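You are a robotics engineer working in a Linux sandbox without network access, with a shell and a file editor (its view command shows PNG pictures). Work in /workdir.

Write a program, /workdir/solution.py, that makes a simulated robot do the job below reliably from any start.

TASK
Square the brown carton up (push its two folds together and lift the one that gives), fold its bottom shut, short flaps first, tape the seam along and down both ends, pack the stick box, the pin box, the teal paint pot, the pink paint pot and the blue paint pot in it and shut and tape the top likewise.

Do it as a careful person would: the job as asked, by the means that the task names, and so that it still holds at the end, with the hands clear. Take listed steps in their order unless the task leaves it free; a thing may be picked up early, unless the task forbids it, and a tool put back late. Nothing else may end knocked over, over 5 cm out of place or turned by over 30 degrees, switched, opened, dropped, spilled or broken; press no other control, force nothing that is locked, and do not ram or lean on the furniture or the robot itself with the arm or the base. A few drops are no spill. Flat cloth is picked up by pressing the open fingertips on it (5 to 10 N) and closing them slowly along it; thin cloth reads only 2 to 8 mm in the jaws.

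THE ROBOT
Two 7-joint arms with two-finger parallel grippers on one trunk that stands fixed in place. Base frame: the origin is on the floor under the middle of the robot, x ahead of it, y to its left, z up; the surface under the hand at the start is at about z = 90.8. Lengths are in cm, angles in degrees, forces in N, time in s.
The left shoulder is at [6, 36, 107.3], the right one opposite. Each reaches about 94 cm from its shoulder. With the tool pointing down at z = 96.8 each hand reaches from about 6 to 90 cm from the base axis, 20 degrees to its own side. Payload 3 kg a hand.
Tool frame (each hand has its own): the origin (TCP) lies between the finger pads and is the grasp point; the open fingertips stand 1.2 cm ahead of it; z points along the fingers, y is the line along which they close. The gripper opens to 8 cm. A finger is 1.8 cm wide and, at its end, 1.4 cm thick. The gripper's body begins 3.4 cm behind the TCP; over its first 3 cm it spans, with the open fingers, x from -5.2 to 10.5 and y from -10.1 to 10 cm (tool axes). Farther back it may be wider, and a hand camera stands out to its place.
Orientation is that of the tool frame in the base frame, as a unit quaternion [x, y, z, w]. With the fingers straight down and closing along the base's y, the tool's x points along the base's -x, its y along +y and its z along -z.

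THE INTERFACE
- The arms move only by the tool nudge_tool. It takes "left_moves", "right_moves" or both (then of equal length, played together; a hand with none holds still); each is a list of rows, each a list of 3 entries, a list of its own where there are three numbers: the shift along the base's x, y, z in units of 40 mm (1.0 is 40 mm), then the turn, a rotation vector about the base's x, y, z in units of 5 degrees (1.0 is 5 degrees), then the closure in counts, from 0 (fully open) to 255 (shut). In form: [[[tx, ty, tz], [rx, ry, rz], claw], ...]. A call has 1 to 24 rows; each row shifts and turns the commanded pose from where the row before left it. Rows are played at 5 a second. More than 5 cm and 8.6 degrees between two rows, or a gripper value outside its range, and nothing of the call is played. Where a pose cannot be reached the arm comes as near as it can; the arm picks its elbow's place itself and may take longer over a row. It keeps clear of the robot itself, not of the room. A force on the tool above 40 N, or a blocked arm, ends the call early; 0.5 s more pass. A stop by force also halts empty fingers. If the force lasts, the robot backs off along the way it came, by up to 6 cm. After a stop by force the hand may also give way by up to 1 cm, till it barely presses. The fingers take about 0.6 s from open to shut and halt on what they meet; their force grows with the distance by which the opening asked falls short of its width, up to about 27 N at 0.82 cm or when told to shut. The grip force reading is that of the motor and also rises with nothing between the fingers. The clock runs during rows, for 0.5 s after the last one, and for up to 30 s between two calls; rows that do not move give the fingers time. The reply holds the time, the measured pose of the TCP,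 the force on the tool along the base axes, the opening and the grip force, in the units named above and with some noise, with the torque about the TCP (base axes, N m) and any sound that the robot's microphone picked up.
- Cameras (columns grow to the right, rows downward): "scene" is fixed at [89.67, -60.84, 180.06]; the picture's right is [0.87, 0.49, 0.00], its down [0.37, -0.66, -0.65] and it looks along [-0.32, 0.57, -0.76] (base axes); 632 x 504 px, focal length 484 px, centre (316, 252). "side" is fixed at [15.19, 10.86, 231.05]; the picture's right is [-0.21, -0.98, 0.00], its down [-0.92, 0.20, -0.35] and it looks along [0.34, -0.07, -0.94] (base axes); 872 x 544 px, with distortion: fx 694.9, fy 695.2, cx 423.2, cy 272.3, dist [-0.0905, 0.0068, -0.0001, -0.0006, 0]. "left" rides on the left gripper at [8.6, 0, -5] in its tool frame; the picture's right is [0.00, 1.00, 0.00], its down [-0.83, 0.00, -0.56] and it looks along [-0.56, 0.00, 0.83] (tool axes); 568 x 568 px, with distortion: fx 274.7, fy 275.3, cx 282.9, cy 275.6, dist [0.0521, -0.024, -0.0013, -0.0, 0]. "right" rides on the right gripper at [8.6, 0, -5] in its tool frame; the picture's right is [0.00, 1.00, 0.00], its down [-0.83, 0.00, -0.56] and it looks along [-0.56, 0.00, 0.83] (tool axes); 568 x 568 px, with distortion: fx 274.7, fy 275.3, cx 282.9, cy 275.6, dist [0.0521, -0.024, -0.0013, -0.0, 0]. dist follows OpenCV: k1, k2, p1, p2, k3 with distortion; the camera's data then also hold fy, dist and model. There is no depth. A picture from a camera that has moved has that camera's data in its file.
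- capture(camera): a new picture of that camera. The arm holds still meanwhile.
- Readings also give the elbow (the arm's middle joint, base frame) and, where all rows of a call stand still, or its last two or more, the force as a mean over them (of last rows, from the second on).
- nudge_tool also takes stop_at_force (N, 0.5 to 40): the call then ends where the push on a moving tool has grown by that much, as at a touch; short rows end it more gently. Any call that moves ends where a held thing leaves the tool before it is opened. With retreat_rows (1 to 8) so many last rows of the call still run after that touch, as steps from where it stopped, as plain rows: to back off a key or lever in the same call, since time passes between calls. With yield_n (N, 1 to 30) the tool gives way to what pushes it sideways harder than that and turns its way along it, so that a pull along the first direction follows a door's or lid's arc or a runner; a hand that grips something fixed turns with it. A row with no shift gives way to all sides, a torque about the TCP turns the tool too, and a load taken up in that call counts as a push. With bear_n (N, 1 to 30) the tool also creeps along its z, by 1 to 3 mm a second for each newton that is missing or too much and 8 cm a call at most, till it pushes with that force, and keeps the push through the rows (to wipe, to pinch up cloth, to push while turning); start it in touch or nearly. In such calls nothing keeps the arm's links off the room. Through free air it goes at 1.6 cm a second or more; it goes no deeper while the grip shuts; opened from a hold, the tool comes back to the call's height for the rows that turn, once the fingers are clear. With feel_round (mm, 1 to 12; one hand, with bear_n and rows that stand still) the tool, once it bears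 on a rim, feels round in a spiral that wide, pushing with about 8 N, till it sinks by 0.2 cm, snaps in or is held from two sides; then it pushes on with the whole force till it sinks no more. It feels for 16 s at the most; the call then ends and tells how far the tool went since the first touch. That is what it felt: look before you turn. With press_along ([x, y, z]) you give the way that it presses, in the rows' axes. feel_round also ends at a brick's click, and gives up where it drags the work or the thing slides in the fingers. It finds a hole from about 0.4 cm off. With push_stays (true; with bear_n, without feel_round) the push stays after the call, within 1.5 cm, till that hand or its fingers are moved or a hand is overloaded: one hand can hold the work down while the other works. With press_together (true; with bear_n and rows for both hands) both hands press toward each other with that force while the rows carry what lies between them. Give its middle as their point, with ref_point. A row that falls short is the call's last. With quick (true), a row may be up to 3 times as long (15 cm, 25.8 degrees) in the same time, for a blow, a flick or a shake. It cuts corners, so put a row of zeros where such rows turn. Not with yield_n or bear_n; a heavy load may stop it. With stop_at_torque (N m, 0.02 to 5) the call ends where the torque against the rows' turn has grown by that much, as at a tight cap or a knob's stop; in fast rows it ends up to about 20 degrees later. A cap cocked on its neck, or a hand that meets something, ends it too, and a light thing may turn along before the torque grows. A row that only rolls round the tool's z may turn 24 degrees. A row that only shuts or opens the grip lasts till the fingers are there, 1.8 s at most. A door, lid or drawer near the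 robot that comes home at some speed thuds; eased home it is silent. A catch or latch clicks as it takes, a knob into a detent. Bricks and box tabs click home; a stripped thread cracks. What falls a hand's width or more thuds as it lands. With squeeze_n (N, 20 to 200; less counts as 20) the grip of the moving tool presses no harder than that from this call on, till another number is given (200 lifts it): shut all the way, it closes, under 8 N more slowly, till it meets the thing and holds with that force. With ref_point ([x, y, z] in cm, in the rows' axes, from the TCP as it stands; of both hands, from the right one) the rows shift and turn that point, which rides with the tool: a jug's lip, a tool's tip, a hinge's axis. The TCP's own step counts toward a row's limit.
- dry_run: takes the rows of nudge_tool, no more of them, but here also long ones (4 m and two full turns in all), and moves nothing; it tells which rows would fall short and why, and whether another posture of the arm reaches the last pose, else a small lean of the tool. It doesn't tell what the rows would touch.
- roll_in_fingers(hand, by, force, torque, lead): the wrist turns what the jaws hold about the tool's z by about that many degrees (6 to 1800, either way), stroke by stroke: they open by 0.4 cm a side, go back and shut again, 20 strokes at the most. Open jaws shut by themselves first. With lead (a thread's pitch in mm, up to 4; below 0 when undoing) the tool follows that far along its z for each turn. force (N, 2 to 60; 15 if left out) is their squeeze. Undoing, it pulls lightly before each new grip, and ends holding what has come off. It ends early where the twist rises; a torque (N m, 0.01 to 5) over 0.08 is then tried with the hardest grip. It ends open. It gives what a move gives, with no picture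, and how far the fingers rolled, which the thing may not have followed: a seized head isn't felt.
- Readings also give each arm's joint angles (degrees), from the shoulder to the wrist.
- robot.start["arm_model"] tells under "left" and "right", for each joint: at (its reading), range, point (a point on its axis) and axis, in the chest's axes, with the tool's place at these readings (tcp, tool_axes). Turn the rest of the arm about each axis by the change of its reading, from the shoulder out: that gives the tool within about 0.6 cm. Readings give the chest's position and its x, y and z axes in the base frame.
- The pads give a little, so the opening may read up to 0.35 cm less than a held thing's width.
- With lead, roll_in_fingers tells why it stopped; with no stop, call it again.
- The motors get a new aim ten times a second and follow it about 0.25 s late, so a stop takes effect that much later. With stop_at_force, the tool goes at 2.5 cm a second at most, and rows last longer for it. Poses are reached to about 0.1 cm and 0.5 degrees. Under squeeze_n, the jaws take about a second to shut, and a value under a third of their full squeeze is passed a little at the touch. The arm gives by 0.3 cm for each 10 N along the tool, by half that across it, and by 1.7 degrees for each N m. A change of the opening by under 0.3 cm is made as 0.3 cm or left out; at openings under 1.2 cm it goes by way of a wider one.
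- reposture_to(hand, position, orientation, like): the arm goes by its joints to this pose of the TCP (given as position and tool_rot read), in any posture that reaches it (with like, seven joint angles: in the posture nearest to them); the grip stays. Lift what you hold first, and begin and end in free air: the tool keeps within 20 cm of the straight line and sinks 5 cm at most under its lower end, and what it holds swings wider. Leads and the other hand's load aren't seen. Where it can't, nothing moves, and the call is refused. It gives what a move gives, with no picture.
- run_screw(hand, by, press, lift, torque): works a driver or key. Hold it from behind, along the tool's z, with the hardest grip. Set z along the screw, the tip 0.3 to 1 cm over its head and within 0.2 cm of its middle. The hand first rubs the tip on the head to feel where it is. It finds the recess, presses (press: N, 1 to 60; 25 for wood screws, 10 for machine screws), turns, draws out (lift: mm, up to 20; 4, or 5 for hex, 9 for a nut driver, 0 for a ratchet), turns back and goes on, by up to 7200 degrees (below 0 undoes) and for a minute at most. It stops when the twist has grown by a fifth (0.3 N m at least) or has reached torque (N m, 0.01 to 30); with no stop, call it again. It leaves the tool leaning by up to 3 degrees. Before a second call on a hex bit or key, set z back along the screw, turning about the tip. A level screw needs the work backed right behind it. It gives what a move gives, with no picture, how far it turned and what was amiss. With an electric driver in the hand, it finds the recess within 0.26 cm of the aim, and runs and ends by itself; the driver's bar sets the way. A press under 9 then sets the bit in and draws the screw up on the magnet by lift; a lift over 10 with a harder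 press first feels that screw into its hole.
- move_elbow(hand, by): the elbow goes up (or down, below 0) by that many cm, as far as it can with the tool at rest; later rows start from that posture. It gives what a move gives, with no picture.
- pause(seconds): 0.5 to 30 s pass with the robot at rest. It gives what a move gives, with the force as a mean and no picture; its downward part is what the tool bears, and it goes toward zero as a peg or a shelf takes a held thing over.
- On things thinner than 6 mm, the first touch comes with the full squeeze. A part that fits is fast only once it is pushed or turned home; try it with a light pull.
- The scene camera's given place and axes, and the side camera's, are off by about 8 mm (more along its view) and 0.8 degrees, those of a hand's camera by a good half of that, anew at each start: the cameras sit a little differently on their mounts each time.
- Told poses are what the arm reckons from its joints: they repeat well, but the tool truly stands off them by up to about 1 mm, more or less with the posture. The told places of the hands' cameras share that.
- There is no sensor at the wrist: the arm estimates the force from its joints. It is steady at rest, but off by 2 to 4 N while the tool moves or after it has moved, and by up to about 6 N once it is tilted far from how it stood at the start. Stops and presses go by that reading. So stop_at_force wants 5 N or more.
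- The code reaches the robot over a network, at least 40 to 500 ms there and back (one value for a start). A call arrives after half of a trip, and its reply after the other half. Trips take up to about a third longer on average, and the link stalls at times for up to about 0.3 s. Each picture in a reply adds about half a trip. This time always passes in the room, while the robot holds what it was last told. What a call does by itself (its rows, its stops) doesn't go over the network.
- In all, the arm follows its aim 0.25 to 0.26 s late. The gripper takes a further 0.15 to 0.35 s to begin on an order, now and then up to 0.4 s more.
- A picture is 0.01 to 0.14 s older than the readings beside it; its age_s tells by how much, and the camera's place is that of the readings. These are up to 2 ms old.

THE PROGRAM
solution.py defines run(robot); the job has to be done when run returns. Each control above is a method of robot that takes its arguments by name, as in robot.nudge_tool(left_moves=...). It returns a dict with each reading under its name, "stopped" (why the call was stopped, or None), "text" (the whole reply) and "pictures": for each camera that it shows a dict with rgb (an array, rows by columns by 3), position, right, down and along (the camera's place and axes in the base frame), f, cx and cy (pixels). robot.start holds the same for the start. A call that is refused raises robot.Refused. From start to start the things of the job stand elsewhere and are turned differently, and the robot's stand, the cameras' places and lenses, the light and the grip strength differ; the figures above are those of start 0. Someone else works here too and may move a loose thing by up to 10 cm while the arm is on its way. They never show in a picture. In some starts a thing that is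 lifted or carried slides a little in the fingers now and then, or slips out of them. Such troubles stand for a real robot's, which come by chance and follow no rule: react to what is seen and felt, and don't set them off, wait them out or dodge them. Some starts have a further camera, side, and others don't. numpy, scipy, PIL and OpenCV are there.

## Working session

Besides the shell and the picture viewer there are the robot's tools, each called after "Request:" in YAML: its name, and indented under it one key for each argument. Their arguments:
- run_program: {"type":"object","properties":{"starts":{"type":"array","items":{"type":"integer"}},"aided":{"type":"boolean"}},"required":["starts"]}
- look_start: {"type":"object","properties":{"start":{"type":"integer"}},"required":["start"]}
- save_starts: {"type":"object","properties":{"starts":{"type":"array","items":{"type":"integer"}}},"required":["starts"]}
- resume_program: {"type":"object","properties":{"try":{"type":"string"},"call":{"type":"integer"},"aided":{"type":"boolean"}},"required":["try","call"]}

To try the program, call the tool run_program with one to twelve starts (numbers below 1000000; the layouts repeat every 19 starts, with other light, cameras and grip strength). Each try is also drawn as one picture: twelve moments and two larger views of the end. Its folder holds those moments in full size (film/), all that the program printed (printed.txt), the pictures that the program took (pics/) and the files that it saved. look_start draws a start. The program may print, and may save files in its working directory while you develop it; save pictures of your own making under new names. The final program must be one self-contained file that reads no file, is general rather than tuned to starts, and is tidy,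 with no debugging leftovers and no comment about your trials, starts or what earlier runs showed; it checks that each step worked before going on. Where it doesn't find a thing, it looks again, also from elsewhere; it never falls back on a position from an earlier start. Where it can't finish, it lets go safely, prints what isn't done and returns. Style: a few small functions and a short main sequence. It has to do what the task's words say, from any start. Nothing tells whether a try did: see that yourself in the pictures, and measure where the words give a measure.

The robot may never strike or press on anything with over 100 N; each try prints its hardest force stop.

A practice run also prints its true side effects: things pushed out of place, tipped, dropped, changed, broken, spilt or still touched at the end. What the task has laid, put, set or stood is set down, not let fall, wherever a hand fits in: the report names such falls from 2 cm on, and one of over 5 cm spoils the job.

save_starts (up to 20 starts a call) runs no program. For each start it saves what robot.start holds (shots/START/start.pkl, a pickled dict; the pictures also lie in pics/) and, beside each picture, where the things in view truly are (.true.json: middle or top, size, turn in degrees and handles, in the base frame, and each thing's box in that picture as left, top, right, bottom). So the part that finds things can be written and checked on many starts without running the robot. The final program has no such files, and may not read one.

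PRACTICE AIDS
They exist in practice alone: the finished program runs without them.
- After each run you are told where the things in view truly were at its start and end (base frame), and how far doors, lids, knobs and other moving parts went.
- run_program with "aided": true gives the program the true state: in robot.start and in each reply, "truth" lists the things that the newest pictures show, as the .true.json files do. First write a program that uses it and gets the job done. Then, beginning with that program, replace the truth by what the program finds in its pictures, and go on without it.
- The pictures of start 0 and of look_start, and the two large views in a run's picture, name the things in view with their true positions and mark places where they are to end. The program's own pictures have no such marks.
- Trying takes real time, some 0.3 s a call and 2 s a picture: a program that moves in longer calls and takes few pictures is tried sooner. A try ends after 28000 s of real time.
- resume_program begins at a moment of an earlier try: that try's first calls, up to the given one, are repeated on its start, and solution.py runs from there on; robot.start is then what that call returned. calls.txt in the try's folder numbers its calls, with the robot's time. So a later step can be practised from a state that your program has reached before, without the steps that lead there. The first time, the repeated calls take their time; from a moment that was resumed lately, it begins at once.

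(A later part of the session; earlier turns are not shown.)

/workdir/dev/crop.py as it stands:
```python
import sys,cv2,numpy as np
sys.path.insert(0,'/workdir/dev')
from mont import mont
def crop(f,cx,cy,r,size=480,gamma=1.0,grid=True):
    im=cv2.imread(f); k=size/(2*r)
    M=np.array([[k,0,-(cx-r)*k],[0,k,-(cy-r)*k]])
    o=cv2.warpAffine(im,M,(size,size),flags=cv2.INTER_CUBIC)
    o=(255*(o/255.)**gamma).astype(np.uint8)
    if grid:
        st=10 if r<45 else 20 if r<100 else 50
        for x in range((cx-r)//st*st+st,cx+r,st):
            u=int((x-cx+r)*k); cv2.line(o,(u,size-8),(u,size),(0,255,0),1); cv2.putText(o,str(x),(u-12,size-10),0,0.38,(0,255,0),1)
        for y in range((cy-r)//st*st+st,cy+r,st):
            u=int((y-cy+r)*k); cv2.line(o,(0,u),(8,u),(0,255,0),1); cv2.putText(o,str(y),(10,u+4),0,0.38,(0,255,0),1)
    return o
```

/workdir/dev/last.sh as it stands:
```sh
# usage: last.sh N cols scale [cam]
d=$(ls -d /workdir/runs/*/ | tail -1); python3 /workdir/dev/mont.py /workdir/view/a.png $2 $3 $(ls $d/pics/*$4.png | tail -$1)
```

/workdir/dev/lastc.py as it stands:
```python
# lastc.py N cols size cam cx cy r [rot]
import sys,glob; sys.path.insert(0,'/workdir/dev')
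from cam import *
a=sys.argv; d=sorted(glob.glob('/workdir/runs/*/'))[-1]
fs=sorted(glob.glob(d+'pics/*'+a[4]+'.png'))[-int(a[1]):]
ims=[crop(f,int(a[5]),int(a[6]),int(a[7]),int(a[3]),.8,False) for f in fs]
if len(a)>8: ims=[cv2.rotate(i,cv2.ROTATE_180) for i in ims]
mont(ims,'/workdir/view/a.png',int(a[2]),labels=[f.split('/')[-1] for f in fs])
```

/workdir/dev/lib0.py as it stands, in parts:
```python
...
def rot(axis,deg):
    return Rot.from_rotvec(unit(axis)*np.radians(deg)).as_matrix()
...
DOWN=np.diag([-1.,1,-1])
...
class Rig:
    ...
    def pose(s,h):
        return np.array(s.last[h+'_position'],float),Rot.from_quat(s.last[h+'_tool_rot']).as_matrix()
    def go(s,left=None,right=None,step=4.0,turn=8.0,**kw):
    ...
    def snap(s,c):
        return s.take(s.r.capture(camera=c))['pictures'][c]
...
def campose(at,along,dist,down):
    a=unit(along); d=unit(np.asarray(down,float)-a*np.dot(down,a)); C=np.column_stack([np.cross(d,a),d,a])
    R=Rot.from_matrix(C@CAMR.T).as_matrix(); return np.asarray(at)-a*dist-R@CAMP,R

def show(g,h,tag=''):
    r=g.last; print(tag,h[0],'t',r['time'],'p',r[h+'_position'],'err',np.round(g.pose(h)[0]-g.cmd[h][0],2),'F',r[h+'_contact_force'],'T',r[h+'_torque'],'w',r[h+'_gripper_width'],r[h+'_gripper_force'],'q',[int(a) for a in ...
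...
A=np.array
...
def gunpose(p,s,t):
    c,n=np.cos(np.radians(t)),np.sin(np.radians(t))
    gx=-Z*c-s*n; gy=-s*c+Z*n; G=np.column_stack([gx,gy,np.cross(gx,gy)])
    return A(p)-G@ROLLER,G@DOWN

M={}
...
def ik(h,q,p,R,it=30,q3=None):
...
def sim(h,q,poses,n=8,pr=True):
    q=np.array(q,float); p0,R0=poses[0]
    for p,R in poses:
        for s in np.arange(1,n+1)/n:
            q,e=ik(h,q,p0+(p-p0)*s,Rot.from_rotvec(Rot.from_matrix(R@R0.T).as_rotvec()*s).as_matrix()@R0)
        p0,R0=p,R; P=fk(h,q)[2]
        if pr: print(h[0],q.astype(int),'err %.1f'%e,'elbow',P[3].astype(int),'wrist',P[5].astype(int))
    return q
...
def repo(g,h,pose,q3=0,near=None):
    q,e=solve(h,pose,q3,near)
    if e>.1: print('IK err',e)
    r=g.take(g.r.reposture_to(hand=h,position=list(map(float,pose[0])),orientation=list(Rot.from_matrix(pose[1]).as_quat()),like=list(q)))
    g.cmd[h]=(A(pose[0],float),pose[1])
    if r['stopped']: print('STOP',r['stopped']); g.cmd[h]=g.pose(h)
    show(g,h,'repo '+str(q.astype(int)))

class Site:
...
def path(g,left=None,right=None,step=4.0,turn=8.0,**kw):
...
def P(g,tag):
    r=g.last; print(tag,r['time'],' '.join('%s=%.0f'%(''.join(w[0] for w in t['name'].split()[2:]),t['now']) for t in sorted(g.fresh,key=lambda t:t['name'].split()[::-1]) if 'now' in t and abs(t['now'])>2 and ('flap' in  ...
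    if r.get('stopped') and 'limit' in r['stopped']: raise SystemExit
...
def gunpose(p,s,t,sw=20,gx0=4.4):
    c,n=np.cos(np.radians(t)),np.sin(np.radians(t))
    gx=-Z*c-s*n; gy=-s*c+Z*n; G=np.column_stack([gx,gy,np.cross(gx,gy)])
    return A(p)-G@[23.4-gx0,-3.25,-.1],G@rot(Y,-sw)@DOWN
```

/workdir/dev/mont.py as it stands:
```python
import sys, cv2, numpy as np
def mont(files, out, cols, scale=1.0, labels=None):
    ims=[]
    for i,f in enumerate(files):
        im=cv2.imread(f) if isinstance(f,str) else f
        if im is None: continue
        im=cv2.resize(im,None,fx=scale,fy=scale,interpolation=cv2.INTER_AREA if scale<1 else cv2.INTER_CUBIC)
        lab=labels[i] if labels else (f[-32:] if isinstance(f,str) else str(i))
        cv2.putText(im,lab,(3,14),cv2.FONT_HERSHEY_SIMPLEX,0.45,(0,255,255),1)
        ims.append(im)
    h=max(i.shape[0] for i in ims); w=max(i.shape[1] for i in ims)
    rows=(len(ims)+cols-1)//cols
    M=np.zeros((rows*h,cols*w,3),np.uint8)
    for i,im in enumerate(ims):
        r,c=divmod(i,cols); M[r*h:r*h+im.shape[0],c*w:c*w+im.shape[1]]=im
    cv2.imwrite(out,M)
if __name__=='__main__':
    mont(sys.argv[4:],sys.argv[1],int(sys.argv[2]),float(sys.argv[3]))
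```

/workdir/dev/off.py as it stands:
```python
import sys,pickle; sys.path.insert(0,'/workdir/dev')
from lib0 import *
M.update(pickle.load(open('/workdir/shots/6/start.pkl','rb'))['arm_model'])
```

View /workdir/view/a.png

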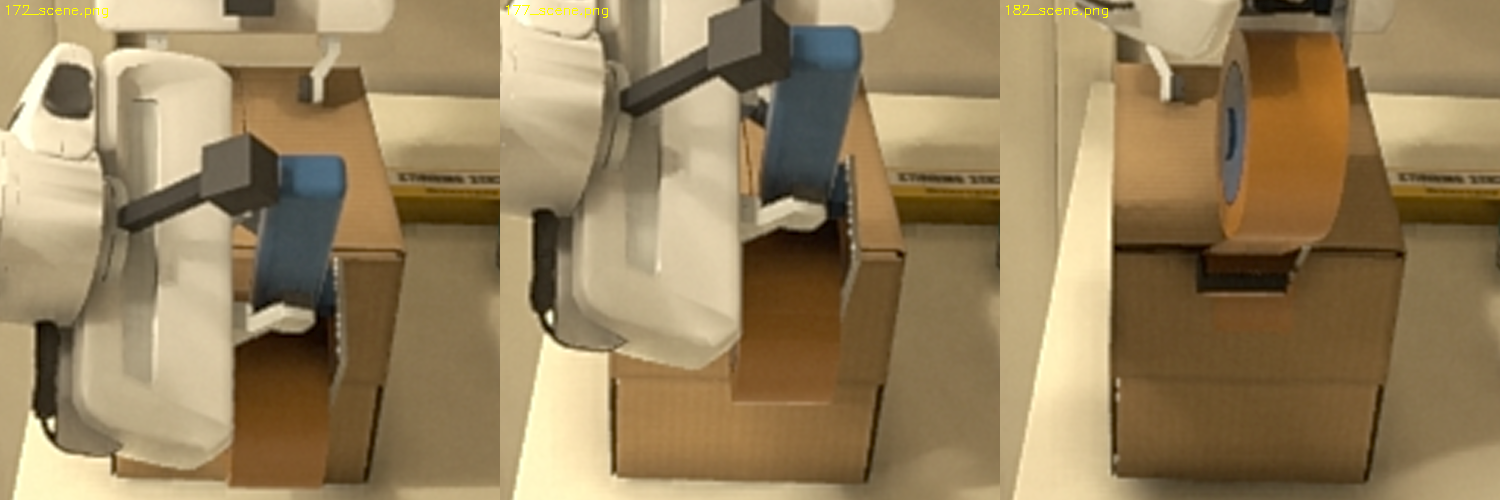

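```bash
cd /workdir
cat > dev/t.py <<'E'
def main(g):
    S=Site([67.2,-2.1,92+18.95],1.5)
    def Gp(y,z,f): return gunpose(S.o+S.R@[0,y,z],S.R@Y,f)
    g.cmd['right']=Gp(-12.2,0,-35); g.cmd['left']=(A([66.93,3.86,111.65]),g.cmd['left'][1])
    def Q(tag):
        P(g,tag); t=[t for t in g.fresh if 'gun' in t['name']]
        print('   ',g.last.get('heard'),g.last['right_torque'],g.last['right_gripper_width'],t and (t[0]['centre'],t[0]['foot_top_z']))
    path(g,right=[Gp(-12.3,.6,-35),Gp(-12.2,1.1,-35)],step=.4); Q('edge')
    path(g,right=[Gp(-11,1.2,-35)],step=.4); Q('top')
    for y,z,f in ((-10,1,-25),(-8,1,-12),(-6,.9,-12),(-3,.9,-12)):
        g.go(right=Gp(y,z,f),step=.4,turn=3); Q(y)
    g.snap('scene'); g.snap('left')
    p,R=g.cmd['left']
    for d in (.5,1,3):
        g.go(left=(p+[0,d*.4,d],R),step=.3); Q(d)
    g.snap('left')
def run(robot):
    try: main(Rig(robot))
    except SystemExit: pass
E
cat dev/lib0.py dev/t.py > solution.py
```

```text
(no output)
```

Request:
resume_program:
  try: "030_start6"
  call: 136
  aided: true

```text
start 6: the program ran to its end; ended at 279 s after 12 calls; force stops 0; side effects: kit carton back bottom is still touched; kit carton front bottom is still touched; kit gun is still touched; picture: runs/031_start6/film.png
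truly, at the start (base frame, cm): brown carton middle [71.6, -4.2, 92.2], turned -90.0 degrees; stick box middle [86.7, 21.0, 93.4], turned 1.0 degrees; brown carton inside top [67.1, -4.2, 100.8], turned -90.0 degrees; pin box middle [69.1, 33.3, 93.8], turned -5.0 degrees; teal paint pot middle [91.1, 13.1, 94.0], turned -58.0 degrees; pink paint pot middle [90.3, 0.0, 94.0], turned -87.0 degrees; blue paint pot middle [55.0, -49.4, 94.0], turned 129.0 degrees; brown carton right bottom flap middle [62.6, -24.7, 92.5], turned to -0.0 degrees (shut 90.0, open 0.0); brown carton back bottom flap middle [62.2, -21.2, 93.2], turned to 0.0 degrees (shut 90.0, open 0.0); brown carton right wall middle [71.6, -24.8, 92.5], turned to 2.0 degrees (shut 90.0, open 0.0); brown carton back wall middle [71.6, -21.2, 93.2], turned to 178.0 degrees (shut 90.0, open 0.0); brown carton right top flap middle [80.6, -24.7, 92.5], turned to -0.0 degrees (shut 90.0, open 0.0); brown carton back top flap middle [80.9, -21.2, 93.2], turned to 0.0 degrees (shut 90.0, open 0.0); blue tape gun middle [76.9, -47.7, 94.9], turned 8.0 degrees; brown carton front bottom flap middle [62.2, -4.2, 92.2], turned to 0.0 degrees (shut 90.0, open 0.0); brown carton left bottom flap middle [62.6, -0.7, 92.9], turned to 0.0 degrees (shut 90.0, open 0.0)
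truly, at the end (base frame, cm): brown carton middle [58.3, 1.8, 105.6], turned -90.0 degrees; stick box middle [86.7, 21.0, 93.4], turned 1.0 degrees; brown carton inside top [67.0, 1.7, 110.1], turned -90.0 degrees; teal paint pot middle [91.1, 13.1, 94.0], turned -58.0 degrees; pink paint pot middle [90.3, 0.0, 94.0], turned -87.0 degrees; blue paint pot middle [55.0, -49.4, 94.0], turned 129.0 degrees; brown carton left bottom flap middle [67.1, 9.6, 110.4], turned to 88.3 degrees (shut 90.0, open 0.0); brown carton front bottom flap middle [62.2, 1.7, 112.5], turned to 65.2 degrees (shut 90.0, open 0.0); brown carton back bottom flap middle [71.7, 1.6, 112.4], turned to 66.3 degrees (shut 90.0, open 0.0); blue tape gun middle [67.2, -14.8, 124.3], turned -120.0 degrees; brown carton right bottom flap middle [67.0, -6.2, 110.4], turned to 88.4 degrees (shut 90.0, open 0.0); brown carton back wall middle [75.7, 1.6, 105.6], turned to 90.1 degrees (shut 90.0, open 0.0); brown carton right wall middle [66.9, -10.5, 105.6], turned to 89.9 degrees (shut 90.0, open 0.0); brown carton left top flap middle [67.1, 13.9, 96.7], turned to 0.0 degrees (shut 90.0, open 0.0); brown carton front top flap middle [58.4, 1.8, 96.3], turned to 1.3 degrees (shut 90.0, open 0.0); brown carton back top flap middle [75.6, 1.6, 96.3], turned to 1.1 degrees (shut 90.0, open 0.0)
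truly, parts that move: brown carton right bottom flap turns from 90 (shut) to 0 (open) degrees: -0 at the start, -0 to 90 on the way, 88.4 at the end; brown carton back bottom flap turns from 90 (shut) to 0 (open) degrees: 0 at the start, 0 to 90.2 on the way, 66.3 at the end; brown carton right wall turns from 90 (shut) to 0 (open) degrees: 2 at the start, 2 to 89.9 on the way, 89.9 at the end; brown carton back wall turns from 90 (shut) to 0 (open) degrees: 178 at the start, 90.1 to 178 on the way, 90.1 at the end; brown carton right top flap turns from 90 (shut) to 0 (open) degrees: -0 at the start, -0 to -0 on the way, -0 at the end; brown carton back top flap turns from 90 (shut) to 0 (open) degrees: 0 at the start, 0 to 1.1 on the way, 1.1 at the end; brown carton front bottom flap turns from 90 (shut) to 0 (open) degrees: 0 at the start, 0 to 90.3 on the way, 65.2 at the end; brown carton left bottom flap turns from 90 (shut) to 0 (open) degrees: 0 at the start, 0 to 90 on the way, 88.3 at the end
edge 259.9 bbf=90 fbf=90 lbf=90 rbf=90 ([58.5, -2.3, 105.6], -88.0) [1.3, -0.3, 15.2] [1.1, -7.3, -5.1]
    None [-0.69, -0.03, 0.0] 2.3 ([68.0, -27.0, 120.5], [104.0, 136.9])
top 261.4 bbf=90 fbf=90 lbf=90 rbf=90 ([58.5, -2.3, 105.6], -88.0) [1.2, -0.2, 15.3] [1.1, -10.2, -5.5]
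    None [-0.91, -0.56, -0.02] 2.46 ([67.9, -26.3, 120.5], [103.9, 137.1])
-10 264.4 bbf=90 fbf=90 lbf=90 rbf=90 ([58.5, -2.2, 105.6], -88.0) [1.0, 0.3, 15.1] [1.2, -7.6, -5.2]
    None [-1.03, -0.39, -0.19] 2.55 ([67.9, -23.8, 122.4], [106.0, 138.8])
-8 268.4 bbf=90 fbf=90 lbf=90 rbf=90 ([58.5, -2.2, 105.6], -88.0) [1.9, 0.8, 14.6] [2.2, -9.4, -7.0]
    None [-1.23, -0.22, 0.15] 2.76 ([67.7, -19.5, 124.8], [108.9, 140.7])
-6 270.4 bbf=90 fbf=90 lbf=90 rbf=90 ([58.6, -2.2, 105.6], -88.0) [1.2, 1.8, 14.9] [1.1, -10.8, -5.1]
    None [-1.31, -0.24, 0.05] 2.99 ([67.7, -18.1, 124.8], [108.5, 141.2])
-3 272.9 bbf=90 fbf=90 lbf=90 rbf=90 ([58.5, -2.2, 105.7], -88.0) [0.3, 3.4, 15.6] [1.4, -11.6, -6.9]
    None [-1.62, -0.57, 0.05] 3.45 ([67.6, -15.9, 125.0], [108.3, 141.7])
0.5 274.9 bbf=90 fbf=90 lbf=90 rbf=90 ([58.5, -2.1, 105.8], -88.0) [0.5, 2.7, 10.1] [1.2, -10.9, -5.3]
    None [-1.49, -0.5, 0.02] 3.45 ([67.5, -15.9, 125.0], [108.3, 141.8])
1 276.0 bbf=86 fbf=86 lbf=90 rbf=90 rw=90 ([58.5, -1.9, 105.9], -89.0) [0.9, 2.8, 7.5] [0.4, -9.4, -5.3]
    None [-1.28, -0.48, -0.05] 3.45 ([67.5, -15.8, 125.0], [108.3, 141.8])
3 278.4 bbf=66 fbf=65 lbf=88 rbf=88 rw=90 ([58.3, 1.8, 105.6], -90.0) [0.3, 1.2, 2.4] [0.9, -5.5, -5.6]
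    None [-0.5, -0.3, 0.04] 2.99 ([67.2, -14.8, 124.4], [108.1, 140.6])
```

```bash
cd /workdir; rm -f view/a.png; sh dev/last.sh 3 3 0.9
```

```text
(no output)
```

View /workdir/view/a.png

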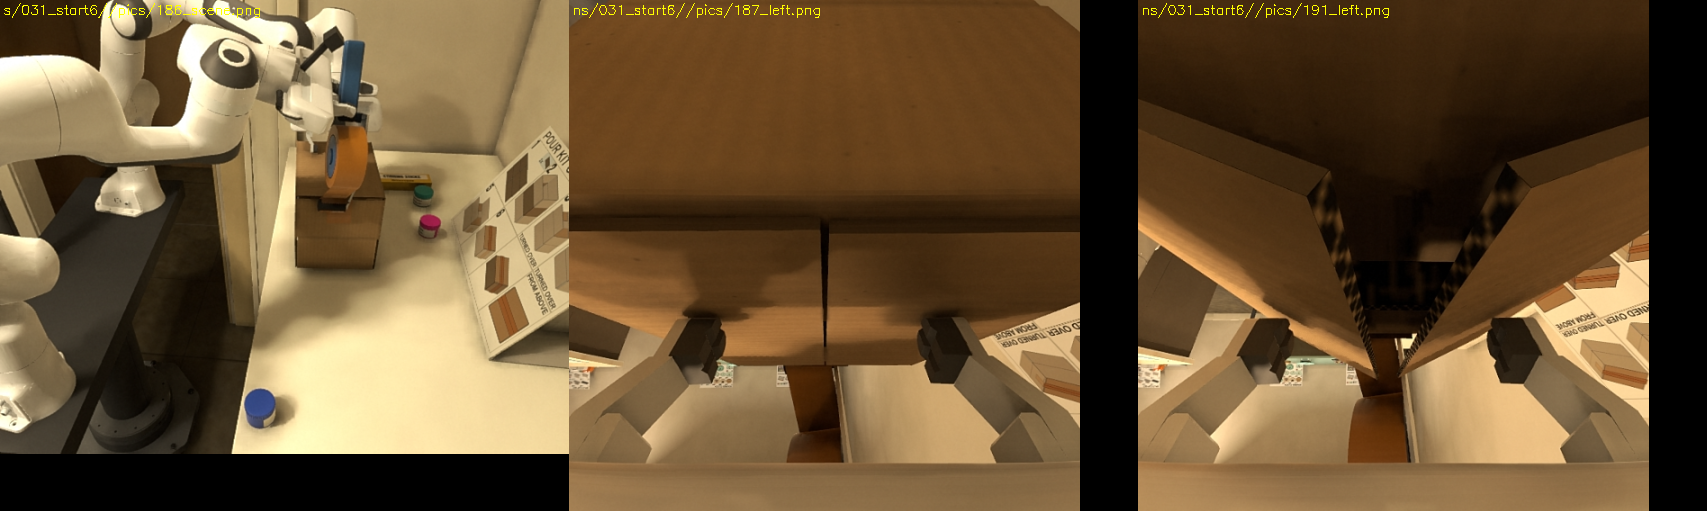

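```bash
cd /workdir
cat > dev/t.py <<'E'
def main(g):
    S=Site([67.2,-2.1,92+18.95],1.5)
    def Gp(y,z,f): return gunpose(S.o+S.R@[0,y,z],S.R@Y,f)
    g.cmd['right']=Gp(-12.2,0,-35); g.cmd['left']=(A([66.93,3.86,111.65]),g.cmd['left'][1])
    def Q(tag):
        P(g,tag); t=[t for t in g.fresh if 'gun' in t['name']]
        p,R=g.pose('right')
        print('   ',g.last.get('heard'),g.last['right_torque'],g.last['right_gripper_width'],t and np.round(R.T@(t[0]['centre']-p),2))
    path(g,right=[Gp(-13,0,-35),Gp(-13,.7,-35),Gp(-12.7,1.4,-35)],step=.4); Q('edge')
    path(g,right=[Gp(-11.8,1.5,-25)],step=.4,turn=3); Q('top')
    for y,z,f in ((-11.5,1.2,-10),(-11,.9,-10),(-8,.9,-10),(-6,.9,-10),(-3,.9,-10)):
        g.go(right=Gp(y,z,f),step=.4,turn=3); Q(y)
    g.snap('scene'); g.snap('left')
    p,R=g.cmd['left']
    for d in (.5,1,3):
        g.go(left=(p+[0,d*.4,d],R),step=.3); Q(d)
    g.snap('left')
def run(robot):
    try: main(Rig(robot))
    except SystemExit: pass
E
cat dev/lib0.py dev/t.py > solution.py
```

```text
(no output)
```

Request:
resume_program:
  try: "030_start6"
  call: 136
  aided: true

```text
start 6: the program ran to its end; ended at 281 s after 13 calls; force stops 0; side effects: kit gun is still touched; picture: runs/032_start6/film.png
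truly, at the start (base frame, cm): brown carton middle [71.6, -4.2, 92.2], turned -90.0 degrees; stick box middle [86.7, 21.0, 93.4], turned 1.0 degrees; brown carton inside top [67.1, -4.2, 100.8], turned -90.0 degrees; pin box middle [69.1, 33.3, 93.8], turned -5.0 degrees; teal paint pot middle [91.1, 13.1, 94.0], turned -58.0 degrees; pink paint pot middle [90.3, 0.0, 94.0], turned -87.0 degrees; blue paint pot middle [55.0, -49.4, 94.0], turned 129.0 degrees; brown carton right bottom flap middle [62.6, -24.7, 92.5], turned to -0.0 degrees (shut 90.0, open 0.0); brown carton back bottom flap middle [62.2, -21.2, 93.2], turned to 0.0 degrees (shut 90.0, open 0.0); brown carton right wall middle [71.6, -24.8, 92.5], turned to 2.0 degrees (shut 90.0, open 0.0); brown carton back wall middle [71.6, -21.2, 93.2], turned to 178.0 degrees (shut 90.0, open 0.0); brown carton right top flap middle [80.6, -24.7, 92.5], turned to -0.0 degrees (shut 90.0, open 0.0); brown carton back top flap middle [80.9, -21.2, 93.2], turned to 0.0 degrees (shut 90.0, open 0.0); blue tape gun middle [76.9, -47.7, 94.9], turned 8.0 degrees; brown carton front bottom flap middle [62.2, -4.2, 92.2], turned to 0.0 degrees (shut 90.0, open 0.0); brown carton left bottom flap middle [62.6, -0.7, 92.9], turned to 0.0 degrees (shut 90.0, open 0.0)
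truly, at the end (base frame, cm): brown carton middle [58.5, -2.3, 105.6], turned -88.0 degrees; stick box middle [86.7, 21.0, 93.4], turned 1.0 degrees; brown carton inside top [67.1, -2.0, 110.1], turned -88.0 degrees; teal paint pot middle [91.1, 13.1, 94.0], turned -58.0 degrees; pink paint pot middle [90.3, 0.0, 94.0], turned -87.0 degrees; blue paint pot middle [55.0, -49.4, 94.0], turned 129.0 degrees; brown carton left bottom flap middle [66.9, 5.8, 110.3], turned to 90.0 degrees (shut 90.0, open 0.0); blue tape gun middle [67.5, -12.3, 124.8], turned 90.0 degrees; brown carton front bottom flap middle [62.8, -2.1, 110.7], turned to 90.3 degrees (shut 90.0, open 0.0); brown carton back bottom flap middle [71.5, -2.0, 110.7], turned to 90.2 degrees (shut 90.0, open 0.0); brown carton left wall middle [66.8, 10.1, 105.6], turned to 89.5 degrees (shut 90.0, open 0.0); brown carton back wall middle [75.8, -1.9, 105.6], turned to 90.5 degrees (shut 90.0, open 0.0); brown carton right bottom flap middle [67.4, -9.9, 110.3], turned to 90.0 degrees (shut 90.0, open 0.0); brown carton left top flap middle [66.8, 10.1, 96.7], turned to 0.0 degrees (shut 90.0, open 0.0); brown carton right wall middle [67.5, -14.3, 105.6], turned to 89.5 degrees (shut 90.0, open 0.0); brown carton front top flap middle [58.6, -2.3, 96.3], turned to 1.9 degrees (shut 90.0, open 0.0)
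truly, parts that move: brown carton right bottom flap turns from 90 (shut) to 0 (open) degrees: -0 at the start, -0 to 90 on the way, 90 at the end; brown carton back bottom flap turns from 90 (shut) to 0 (open) degrees: 0 at the start, 0 to 90.2 on the way, 90.2 at the end; brown carton right wall turns from 90 (shut) to 0 (open) degrees: 2 at the start, 2 to 89.5 on the way, 89.5 at the end; brown carton back wall turns from 90 (shut) to 0 (open) degrees: 178 at the start, 90.5 to 178 on the way, 90.5 at the end; brown carton right top flap turns from 90 (shut) to 0 (open) degrees: -0 at the start, -0 to -0 on the way, -0 at the end; brown carton back top flap turns from 90 (shut) to 0 (open) degrees: 0 at the start, 0 to 1 on the way, 0.5 at the end; brown carton front bottom flap turns from 90 (shut) to 0 (open) degrees: 0 at the start, 0 to 90.3 on the way, 90.3 at the end; brown carton left bottom flap turns from 90 (shut) to 0 (open) degrees: 0 at the start, 0 to 90 on the way, 90 at the end
edge 260.3 bbf=90 fbf=90 lbf=90 rbf=90 ([58.5, -2.3, 105.6], -88.0) [1.8, -0.7, 15.1] [2.1, -1.7, -5.2]
    None [-0.24, 0.11, -0.05] 2.21 [-4.73  1.78  1.94]
top 263.2 bbf=90 fbf=90 lbf=90 rbf=90 ([58.5, -2.3, 105.6], -88.0) [2.3, -1.1, 14.7] [1.6, -1.3, -4.8]
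    None [-0.14, -0.14, -0.25] 2.21 [-4.64  1.76  1.98]
-11.5 266.7 bbf=90 fbf=90 lbf=90 rbf=90 ([58.5, -2.3, 105.6], -88.0) [1.2, -0.6, 15.3] [2.2, -1.5, 0.1]
    rip [0.25, -0.16, -0.09] 2.21 [-4.75  1.68  1.95]
-11 267.9 bbf=90 fbf=90 lbf=90 rbf=90 ([58.5, -2.3, 105.6], -88.0) [1.7, -0.6, 14.7] [2.0, -3.7, 6.7]
    None [0.47, -0.06, 0.08] 2.21 [-4.7   1.7   1.96]
-8 270.3 bbf=90 fbf=90 lbf=90 rbf=90 ([58.5, -2.3, 105.6], -88.0) [1.7, -0.7, 14.8] [0.6, -5.3, 7.0]
    rip, rip [0.74, 0.07, 0.11] 2.21 [-4.69  1.67  1.94]
-6 272.2 bbf=90 fbf=90 lbf=90 rbf=90 ([58.5, -2.3, 105.6], -88.0) [1.3, -0.7, 14.9] [1.9, -5.0, 5.7]
    rip [0.55, -0.27, -0.07] 2.21 [-4.71  1.67  1.9 ]
-3 274.6 bbf=90 fbf=90 lbf=90 rbf=90 ([58.5, -2.3, 105.6], -88.0) [1.3, -0.1, 14.8] [1.6, -4.0, 4.4]
    rip [0.42, -0.29, 0.06] 2.21 [-4.7   1.6   1.95]
0.5 276.5 bbf=90 fbf=90 lbf=90 rbf=90 ([58.5, -2.3, 105.6], -88.0) [1.1, -2.4, 7.2] [1.8, -4.1, 4.8]
    None [0.46, -0.28, 0.1] 2.21 [-4.78  1.63  2.  ]
1 277.7 bbf=90 fbf=90 lbf=90 rbf=90 ([58.5, -2.3, 105.6], -88.0) [0.4, -1.1, 0.0] [1.9, -4.0, 5.0]
    None [0.49, -0.28, 0.06] 2.21 [-4.77  1.63  1.98]
3 280.1 bbf=90 fbf=90 lbf=90 rbf=90 rw=90 ([58.5, -2.3, 105.6], -88.0) [0.7, 0.0, -0.5] [2.0, -3.8, 4.8]
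    None [0.51, -0.31, 0.08] 2.21 [-4.77  1.63  1.99]
```

```bash
cd /workdir; rm -f view/a.png; sh dev/last.sh 3 3 0.9
```

```text
(no output)
```

View /workdir/view/a.png

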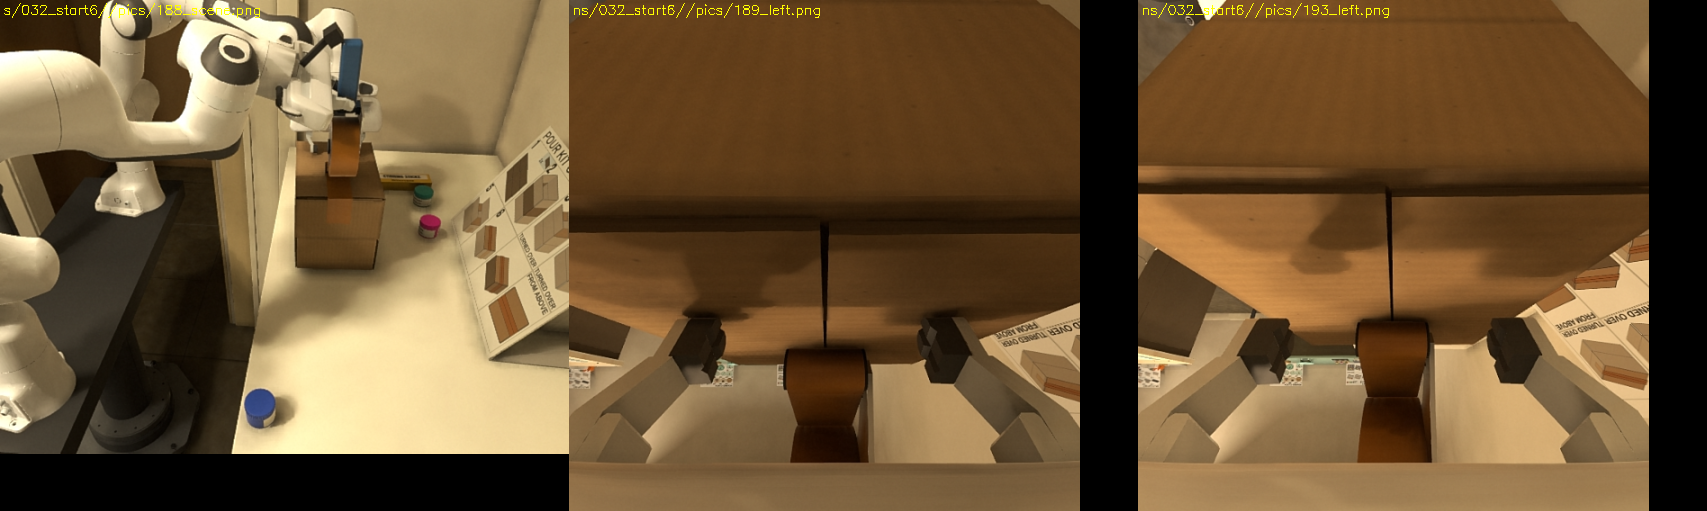

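```bash
cd /workdir; tail -3 runs/032_start6/calls.txt
cat > /tmp/a.py <<'E'
import sys; sys.path.insert(0,'/workdir/dev')
from off import *
S=Site([67.2,-2.1,92+18.95],1.5)
def Gp(y,z,f): return gunpose(S.o+S.R@[0,y,z],S.R@Y,f)
print(M['right']['range'])
sim('right',[-87, 60, 100, 125, -130, 26, -67],[Gp(-15,-6,-35),Gp(-13,1,-35),Gp(-11,1,-10),Gp(-3,1,-10),Gp(5,1,-10),Gp(12,1,-10),Gp(13,1,45),Gp(13.5,-6,50),Gp(13.5,-6,25)])
for q3 in(-30,0,30):
  for q5 in (-100,0,100):
    q,e=ik('right',[0,0,q3,100,q5,40,-45],*Gp(-15,-6,-10),it=80,q3=q3); print(q3,q5,q.astype(int),round(e,1))
    if e<.1: sim('right',q,[Gp(-15,-6,-10),Gp(-11,1,-10),Gp(0,1,-10),Gp(12,1,-10),Gp(13,1,45),Gp(13.5,-6,50)])
E
python3 /tmp/a.py
```

```text
147 277.7 s nudge_tool
148 280.1 s nudge_tool
149 280.3 s capture
[[-164.0, 164.0], [-99.0, 99.0], [-164.0, 164.0], [6.0, 174.0], [-164.0, 164.0], [-33.0, 179.0], [-209.0, 119.0]]
r [ -87   60  100  125 -130   25  -66] err 0.0 elbow [ 15 -62 124] wrist [ 49 -43 122]
r [ -87   54  106  121 -116   25  -73] err 0.0 elbow [ 14 -59 127] wrist [ 49 -41 128]
r [ -82   38  112  116 -103   36  -92] err 0.0 elbow [ 15 -51 134] wrist [ 48 -29 135]
r [ -71   30  108  112 -101   39  -87] err 0.0 elbow [ 17 -46 135] wrist [ 48 -22 135]
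r [-54  24  96 105 -97  42 -84] err 0.0 elbow [ 19 -41 136] wrist [ 48 -14 136]
r [-32  25  83  97 -98  49 -83] err 0.0 elbow [ 22 -37 135] wrist [ 48  -7 136]
r [  32   52   54   46 -115   83 -143] err 0.0 elbow [ 26 -15 122] wrist [ 44  18 131]
r [  33   56   51   50 -118   84 -139] err 0.0 elbow [ 26 -14 120] wrist [ 44  20 124]
r [  10   41   61   76 -109   75 -113] err 0.0 elbow [ 28 -24 128] wrist [ 46  10 130]
-30 -100 [  35   -5  -30  115 -119    1  -52] 0.0
r [  35   -5  -30  115 -119    1  -52] err 0.0 elbow [ 11 -37 139] wrist [ 50 -33 133]
r [ 35  -9 -25 116 -80   6 -90] err 0.0 elbow [ 10 -37 139] wrist [ 48 -29 135]
r [ 40  -3 -18 110 -78  17 -86] err 0.0 elbow [ 12 -34 139] wrist [ 48 -19 136]
r [ 46   6 -12  98 -73  27 -85] err 0.0 elbow [ 15 -28 137] wrist [ 47  -7 136]
r [  57   44   -6   46  -70   66 -142] err 0.0 elbow [ 21 -12 124] wrist [ 44  18 131]
r [  59   48   -8   49  -73   65 -138] err 0.0 elbow [ 21 -11 122] wrist [ 44  20 124]
-30 0 [  35   -5  -29  115 -119    1  -52] 0.0
r [  35   -5  -29  115 -119    1  -52] err 0.0 elbow [ 11 -37 139] wrist [ 50 -33 133]
r [ 35  -9 -25 116 -80   6 -90] err 0.0 elbow [ 10 -37 139] wrist [ 48 -29 135]
r [ 40  -3 -18 110 -78  17 -86] err 0.0 elbow [ 12 -34 139] wrist [ 48 -19 136]
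r [ 46   6 -12  98 -73  27 -85] err 0.0 elbow [ 15 -28 137] wrist [ 47  -7 136]
r [  57   44   -6   46  -70   66 -142] err 0.0 elbow [ 21 -12 124] wrist [ 44  18 131]
r [  59   48   -8   49  -73   65 -138] err 0.0 elbow [ 21 -11 122] wrist [ 44  20 124]
-30 100 [ 40   0 -29 101 164 -10   9] 8.0
0 -100 [   4   -4    0  113 -122    0  -46] 0.0
r [   4   -4    0  113 -122    0  -46] err 0.0 elbow [ 11 -35 139] wrist [ 50 -32 134]
r [  4  -8   3 117 -74   2 -93] err 0.0 elbow [  9 -35 139] wrist [ 48 -29 135]
r [  9  -3  11 110 -76  15 -86] err 0.0 elbow [ 11 -33 139] wrist [ 48 -19 136]
r [ 17   6  18  97 -77  30 -84] err 0.0 elbow [ 16 -30 137] wrist [ 48  -7 136]
r [  44   45   21   46  -90   73 -141] err 0.0 elbow [ 23 -14 123] wrist [ 44  18 132]
r [  46   49   19   49  -93   74 -137] err 0.0 elbow [ 24 -13 121] wrist [ 44  20 124]
0 0 [   4   -4    0  113 -122    0  -46] 0.0
r [   4   -4    0  113 -122    0  -46] err 0.0 elbow [ 11 -35 139] wrist [ 50 -32 134]
r [  4  -8   3 117 -74   2 -93] err 0.0 elbow [  9 -35 139] wrist [ 48 -29 135]
r [  9  -3  11 110 -76  15 -86] err 0.0 elbow [ 11 -33 139] wrist [ 48 -19 136]
r [ 17   6  18  97 -77  30 -84] err 0.0 elbow [ 16 -30 137] wrist [ 48  -7 136]
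r [  44   45   21   46  -90   73 -141] err 0.0 elbow [ 23 -14 123] wrist [ 44  18 132]
r [  46   49   19   49  -93   74 -137] err 0.0 elbow [ 24 -13 121] wrist [ 44  20 124]
0 100 [  7  -1   0 102 164  -9  -6] 14.1
30 -100 [ -26   -4   29  112 -128   -2  -39] 0.0
r [ -26   -4   29  112 -128   -2  -39] err 0.0 elbow [ 11 -34 139] wrist [ 50 -31 135]
r [ -24  -10   30  118  -64   -1 -100] err 0.0 elbow [  9 -32 139] wrist [ 47 -29 134]
r [-23  -4  43 110 -73  13 -88] err 0.0 elbow [ 11 -32 139] wrist [ 48 -19 135]
r [-12  10  52  97 -83  34 -83] err 0.0 elbow [ 17 -31 137] wrist [ 48  -7 136]
r [  36   49   43   46 -106   79 -142] err 0.0 elbow [ 25 -14 123] wrist [ 44  18 131]
r [  37   53   40   50 -109   80 -138] err 0.0 elbow [ 25 -14 121] wrist [ 44  20 124]
30 0 [ -26   -4   29  112 -128   -2  -39] 0.0
r [ -26   -4   29  112 -128   -2  -39] err 0.0 elbow [ 11 -34 139] wrist [ 50 -31 135]
r [ -24  -10   30  118  -64   -1 -100] err 0.0 elbow [  9 -32 139] wrist [ 47 -29 134]
r [-23  -4  43 110 -73  13 -88] err 0.0 elbow [ 11 -32 139] wrist [ 48 -19 135]
r [-12  10  52  97 -83  34 -83] err 0.0 elbow [ 17 -31 137] wrist [ 48  -7 136]
r [  36   49   43   46 -106   79 -142] err 0.0 elbow [ 25 -14 123] wrist [ 44  18 131]
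r [  37   53   40   50 -109   80 -138] err 0.0 elbow [ 25 -14 121] wrist [ 44  20 124]
30 100 [-23  -2  30 103 164  -8 -10] 15.9
```

```bash
cd /workdir; cat > dev/t.py <<'E'
def main(g):
    S=Site([67.2,-2.1,92+18.95],1.5)
    def Gp(y,z,f): return gunpose(S.o+S.R@[0,y,z],S.R@Y,f)
    g.cmd['right']=Gp(-3,.9,-10)
    def Q(tag):
        P(g,tag); t=[t for t in g.fresh if 'gun' in t['name']]
        p,R=g.pose('right')
        print('   ',g.last.get('heard'),g.last['right_torque'],g.last['right_gripper_width'],t and np.round(R.T@(t[0]['centre']-p),2))
    g.go(left=(A([62,18,122]),g.cmd['left'][1])); g.go(left=(A([45,20,118]),rot(Z,-40)@DOWN))
    repo(g,'left',campose([67,10,108],[1,-.6,-.1],42,-Z)if 0 else (A([30,24,106]),rot(Z,-25)@rot(Y,-40)@DOWN),0); show(g,'left')
    g.go(right=Gp(5,.9,-10),step=.6); Q(5)
    g.go(right=Gp(11,4,-10),step=.6); Q('lift'); g.snap('left')
    g.go(right=Gp(16,4,20),step=.6,turn=2); Q('out'); g.snap('left')
    g.go(right=Gp(17,0,40),step=.6,turn=2); Q('low'); g.snap('left')
    g.go(right=Gp(15,-4,48),step=.5,turn=2); Q('low2'); g.snap('left')
    g.go(right=Gp(13.7,-6,48),step=.3,turn=2); Q('wall'); g.snap('left')
    g.go(right=Gp(13.2,-6,48),step=.3,turn=2); Q('wall2')
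    for f in (42,36,30,24):
        g.go(right=Gp(13.2,-6,f),step=.4,turn=2); Q(f)
    g.snap('left')
def run(robot):
    try: main(Rig(robot))
    except SystemExit: pass
E
cat dev/lib0.py dev/t.py > solution.py
```

```text
(no output)
```

Request:
resume_program:
  try: "032_start6"
  call: 148
  aided: true

```text
start 6: the program ran to its end; ended at 324 s after 21 calls; force stops 0; side effects: kit gun is still touched; picture: runs/033_start6/film.png
truly, at the start (base frame, cm): brown carton middle [71.6, -4.2, 92.2], turned -90.0 degrees; stick box middle [86.7, 21.0, 93.4], turned 1.0 degrees; brown carton inside top [67.1, -4.2, 100.8], turned -90.0 degrees; pin box middle [69.1, 33.3, 93.8], turned -5.0 degrees; teal paint pot middle [91.1, 13.1, 94.0], turned -58.0 degrees; pink paint pot middle [90.3, 0.0, 94.0], turned -87.0 degrees; blue paint pot middle [55.0, -49.4, 94.0], turned 129.0 degrees; brown carton right bottom flap middle [62.6, -24.7, 92.5], turned to -0.0 degrees (shut 90.0, open 0.0); brown carton back bottom flap middle [62.2, -21.2, 93.2], turned to 0.0 degrees (shut 90.0, open 0.0); brown carton right wall middle [71.6, -24.8, 92.5], turned to 2.0 degrees (shut 90.0, open 0.0); brown carton back wall middle [71.6, -21.2, 93.2], turned to 178.0 degrees (shut 90.0, open 0.0); brown carton right top flap middle [80.6, -24.7, 92.5], turned to -0.0 degrees (shut 90.0, open 0.0); brown carton back top flap middle [80.9, -21.2, 93.2], turned to 0.0 degrees (shut 90.0, open 0.0); blue tape gun middle [76.9, -47.7, 94.9], turned 8.0 degrees; brown carton front bottom flap middle [62.2, -4.2, 92.2], turned to 0.0 degrees (shut 90.0, open 0.0); brown carton left bottom flap middle [62.6, -0.7, 92.9], turned to 0.0 degrees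 (shut 90.0, open 0.0)
truly, at the end (base frame, cm): brown carton middle [58.6, -4.7, 105.6], turned -87.0 degrees; stick box middle [86.7, 21.0, 93.4], turned 1.0 degrees; brown carton inside top [67.3, -4.3, 110.1], turned -87.0 degrees; pin box middle [69.1, 33.3, 93.8], turned -5.0 degrees; teal paint pot middle [91.1, 13.1, 94.0], turned -58.0 degrees; pink paint pot middle [90.3, 0.0, 94.0], turned -87.0 degrees; blue paint pot middle [55.0, -49.4, 94.0], turned 129.0 degrees; blue tape gun middle [66.9, 12.4, 119.5], turned -88.0 degrees; brown carton left bottom flap middle [66.9, 3.5, 110.3], turned to 90.0 degrees (shut 90.0, open 0.0); brown carton left wall middle [66.7, 7.8, 105.6], turned to 89.5 degrees (shut 90.0, open 0.0); brown carton front bottom flap middle [62.9, -4.5, 110.7], turned to 90.3 degrees (shut 90.0, open 0.0); brown carton back bottom flap middle [71.6, -4.3, 110.7], turned to 90.2 degrees (shut 90.0, open 0.0); brown carton left top flap middle [66.7, 7.8, 96.7], turned to 0.0 degrees (shut 90.0, open 0.0); brown carton back wall middle [75.9, -4.1, 105.6], turned to 90.5 degrees (shut 90.0, open 0.0); brown carton right bottom flap middle [67.6, -12.2, 110.3], turned to 90.0 degrees (shut 90.0, open 0.0); brown carton back top flap middle [75.9, -4.1, 96.3], turned to 0.7 degrees (shut 90.0, open 0.0)
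truly, parts that move: brown carton right bottom flap turns from 90 (shut) to 0 (open) degrees: -0 at the start, -0 to 90 on the way, 90 at the end; brown carton back bottom flap turns from 90 (shut) to 0 (open) degrees: 0 at the start, 0 to 90.2 on the way, 90.2 at the end; brown carton right wall turns from 90 (shut) to 0 (open) degrees: 2 at the start, 2 to 89.5 on the way, 89.5 at the end; brown carton back wall turns from 90 (shut) to 0 (open) degrees: 178 at the start, 90.5 to 178 on the way, 90.5 at the end; brown carton right top flap turns from 90 (shut) to 0 (open) degrees: -0 at the start, -0 to -0 on the way, -0 at the end; brown carton back top flap turns from 90 (shut) to 0 (open) degrees: 0 at the start, 0 to 1 on the way, 0.7 at the end; brown carton front bottom flap turns from 90 (shut) to 0 (open) degrees: 0 at the start, 0 to 90.3 on the way, 90.3 at the end; brown carton left bottom flap turns from 90 (shut) to 0 (open) degrees: 0 at the start, 0 to 90 on the way, 90 at the end
repo [  38  -49    0  161  162  -29 -154] l t 288.6 p [30.0, 24.02, 106.0] err [0.   0.02 0.  ] F [0.2, 0.1, -0.3] T [-0.04, 0.08, -0.31] w 8.0 0.0 q [42, -49, 0, 162, 156, -29, -146]
 l t 288.6 p [30.0, 24.02, 106.0] err [0.   0.02 0.  ] F [0.2, 0.1, -0.3] T [-0.04, 0.08, -0.31] w 8.0 0.0 q [42, -49, 0, 162, 156, -29, -146]
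5 292.2 bbf=90 fbf=90 lbf=90 rbf=90 rw=90 ([58.5, -2.3, 105.6], -88.0) [-0.2, 1.0, -0.1] [0.8, -1.5, 4.3]
    rip, rip [0.39, -0.12, -0.29] 2.23 [-4.72  1.67  1.96]
lift 295.5 bbf=90 fbf=90 lbf=90 rbf=90 rw=90 ([58.5, -2.3, 105.6], -88.0) [0.5, 1.2, 0.5] [1.8, -2.2, -6.2]
    None [-0.11, -0.1, 0.11] 2.21 [-4.73  1.68  1.88]
out 302.6 bbf=90 fbf=90 lbf=90 rbf=90 ([58.5, -2.3, 105.6], -88.0) [-0.5, -0.3, -0.5] [0.6, -1.6, -5.6]
    None [0.06, -0.38, -0.08] 2.21 [-4.7   1.81  1.92]
low 307.9 bbf=90 fbf=90 lbf=90 rbf=90 ([58.5, -2.3, 105.6], -88.0) [0.0, 1.1, -0.5] [0.7, -0.9, -4.9]
    None [-0.1, -0.12, -0.04] 2.21 [-4.77  1.77  1.93]
low2 311.5 bbf=90 fbf=90 lbf=90 rbf=90 ([58.5, -2.3, 105.6], -88.0) [0.3, 0.2, -0.1] [1.4, -0.9, -5.1]
    None [0.08, -0.06, -0.01] 2.21 [-4.74  1.73  1.93]
wall 314.3 bbf=90 fbf=90 lbf=90 rbf=90 ([58.5, -2.3, 105.6], -88.0) [0.2, 0.0, 0.0] [0.2, -1.1, -5.3]
    None [0.19, -0.07, 0.18] 2.21 [-4.72  1.78  1.92]
wall2 316.1 bbf=90 fbf=90 lbf=90 rbf=90 ([58.5, -2.7, 105.6], -88.0) [0.3, 0.0, -0.1] [0.5, -1.0, -5.6]
    None [0.17, 0.03, 0.13] 2.21 [-4.71  1.69  1.94]
42 318.0 bbf=90 fbf=90 lbf=90 rbf=90 ([58.5, -2.9, 105.6], -88.0) [-0.3, 0.3, -0.6] [1.4, -2.3, -4.9]
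    None [0.11, -0.16, -0.02] 2.21 [-4.74  1.69  1.98]
36 320.0 bbf=90 fbf=90 lbf=90 rbf=90 ([58.6, -3.2, 105.6], -88.0) [0.7, 0.1, -0.2] [0.1, -0.6, -6.3]
    None [-0.06, -0.23, -0.17] 2.21 [-4.69  1.73  1.94]
30 322.0 bbf=90 fbf=90 lbf=90 rbf=90 ([58.6, -4.1, 105.6], -87.0) [0.6, -0.1, -0.1] [1.4, -2.0, -5.7]
    None [0.04, -0.06, -0.08] 2.21 [-4.7   1.75  1.99]
24 324.0 bbf=90 fbf=90 lbf=90 rbf=90 ([58.6, -4.7, 105.6], -87.0) [-0.2, -0.2, 0.0] [1.2, -0.3, -6.4]
    None [0.04, -0.02, -0.09] 2.21 [-4.72  1.69  1.92]
```

```bash
cd /workdir; rm -f view/a.png; python3 dev/lastc.py 6 3 450 left 284 230 130 1
```

```text
(no output)
```

View /workdir/view/a.png

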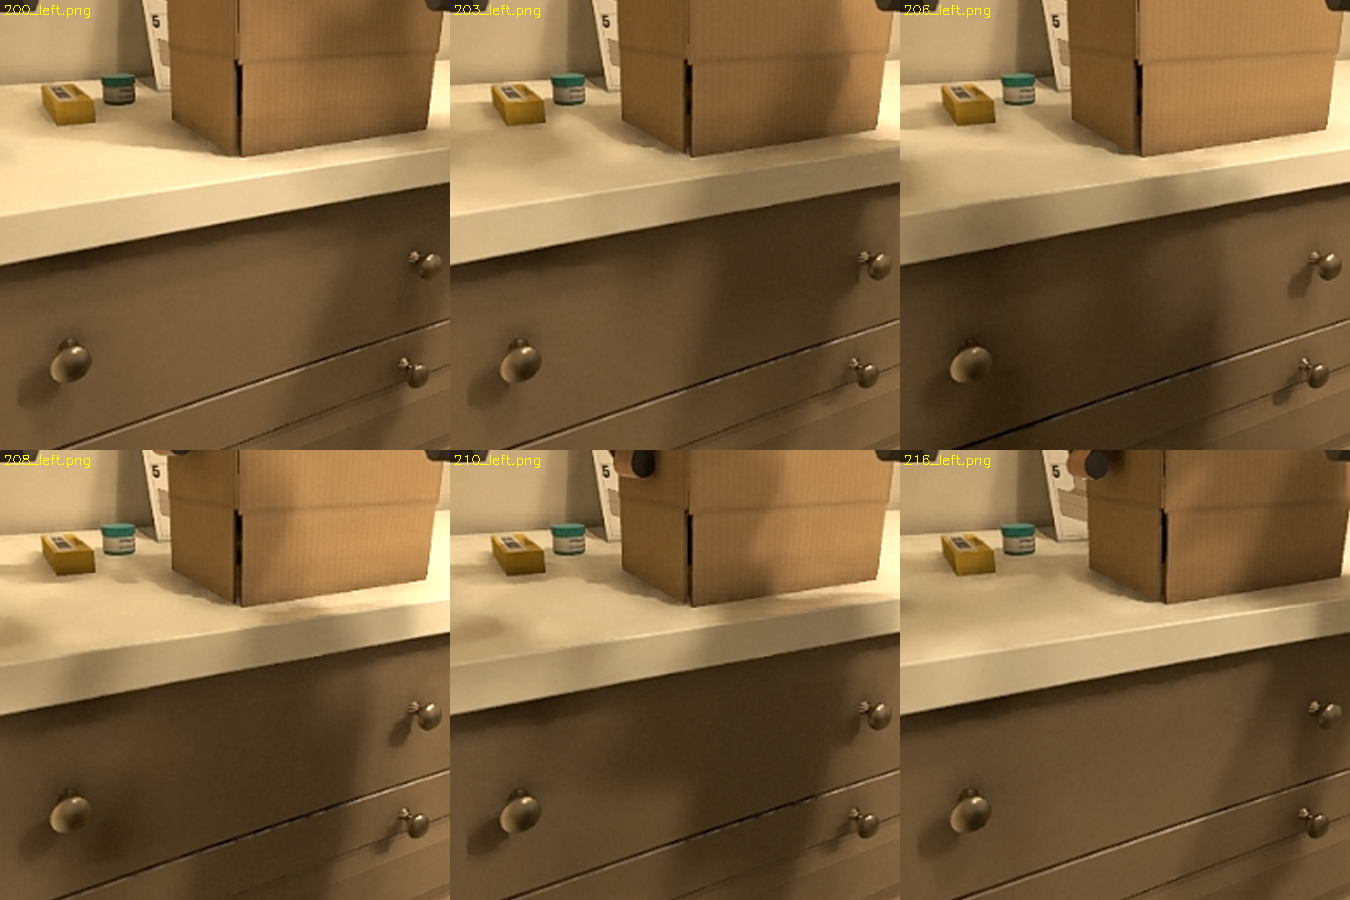

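```bash
cd /workdir; rm -f view/a.png; python3 - <<'E'
import sys,glob; sys.path.insert(0,'/workdir/dev')
from cam import *
d='runs/033_start6/'
ims=[cv2.rotate(crop(d+'pics/%d_left.png'%n,270,395,70,400,.8,False),cv2.ROTATE_180) for n in(200,203,206,210,216)]
fs=sorted(glob.glob(d+'film/*.png')); im=cv2.imread(fs[-1]); ims.append(cv2.resize(im[100:250,290:440],(400,400),interpolation=cv2.INTER_CUBIC))
mont(ims,'view/a.png',3)
E
```

```text
(no output)
```

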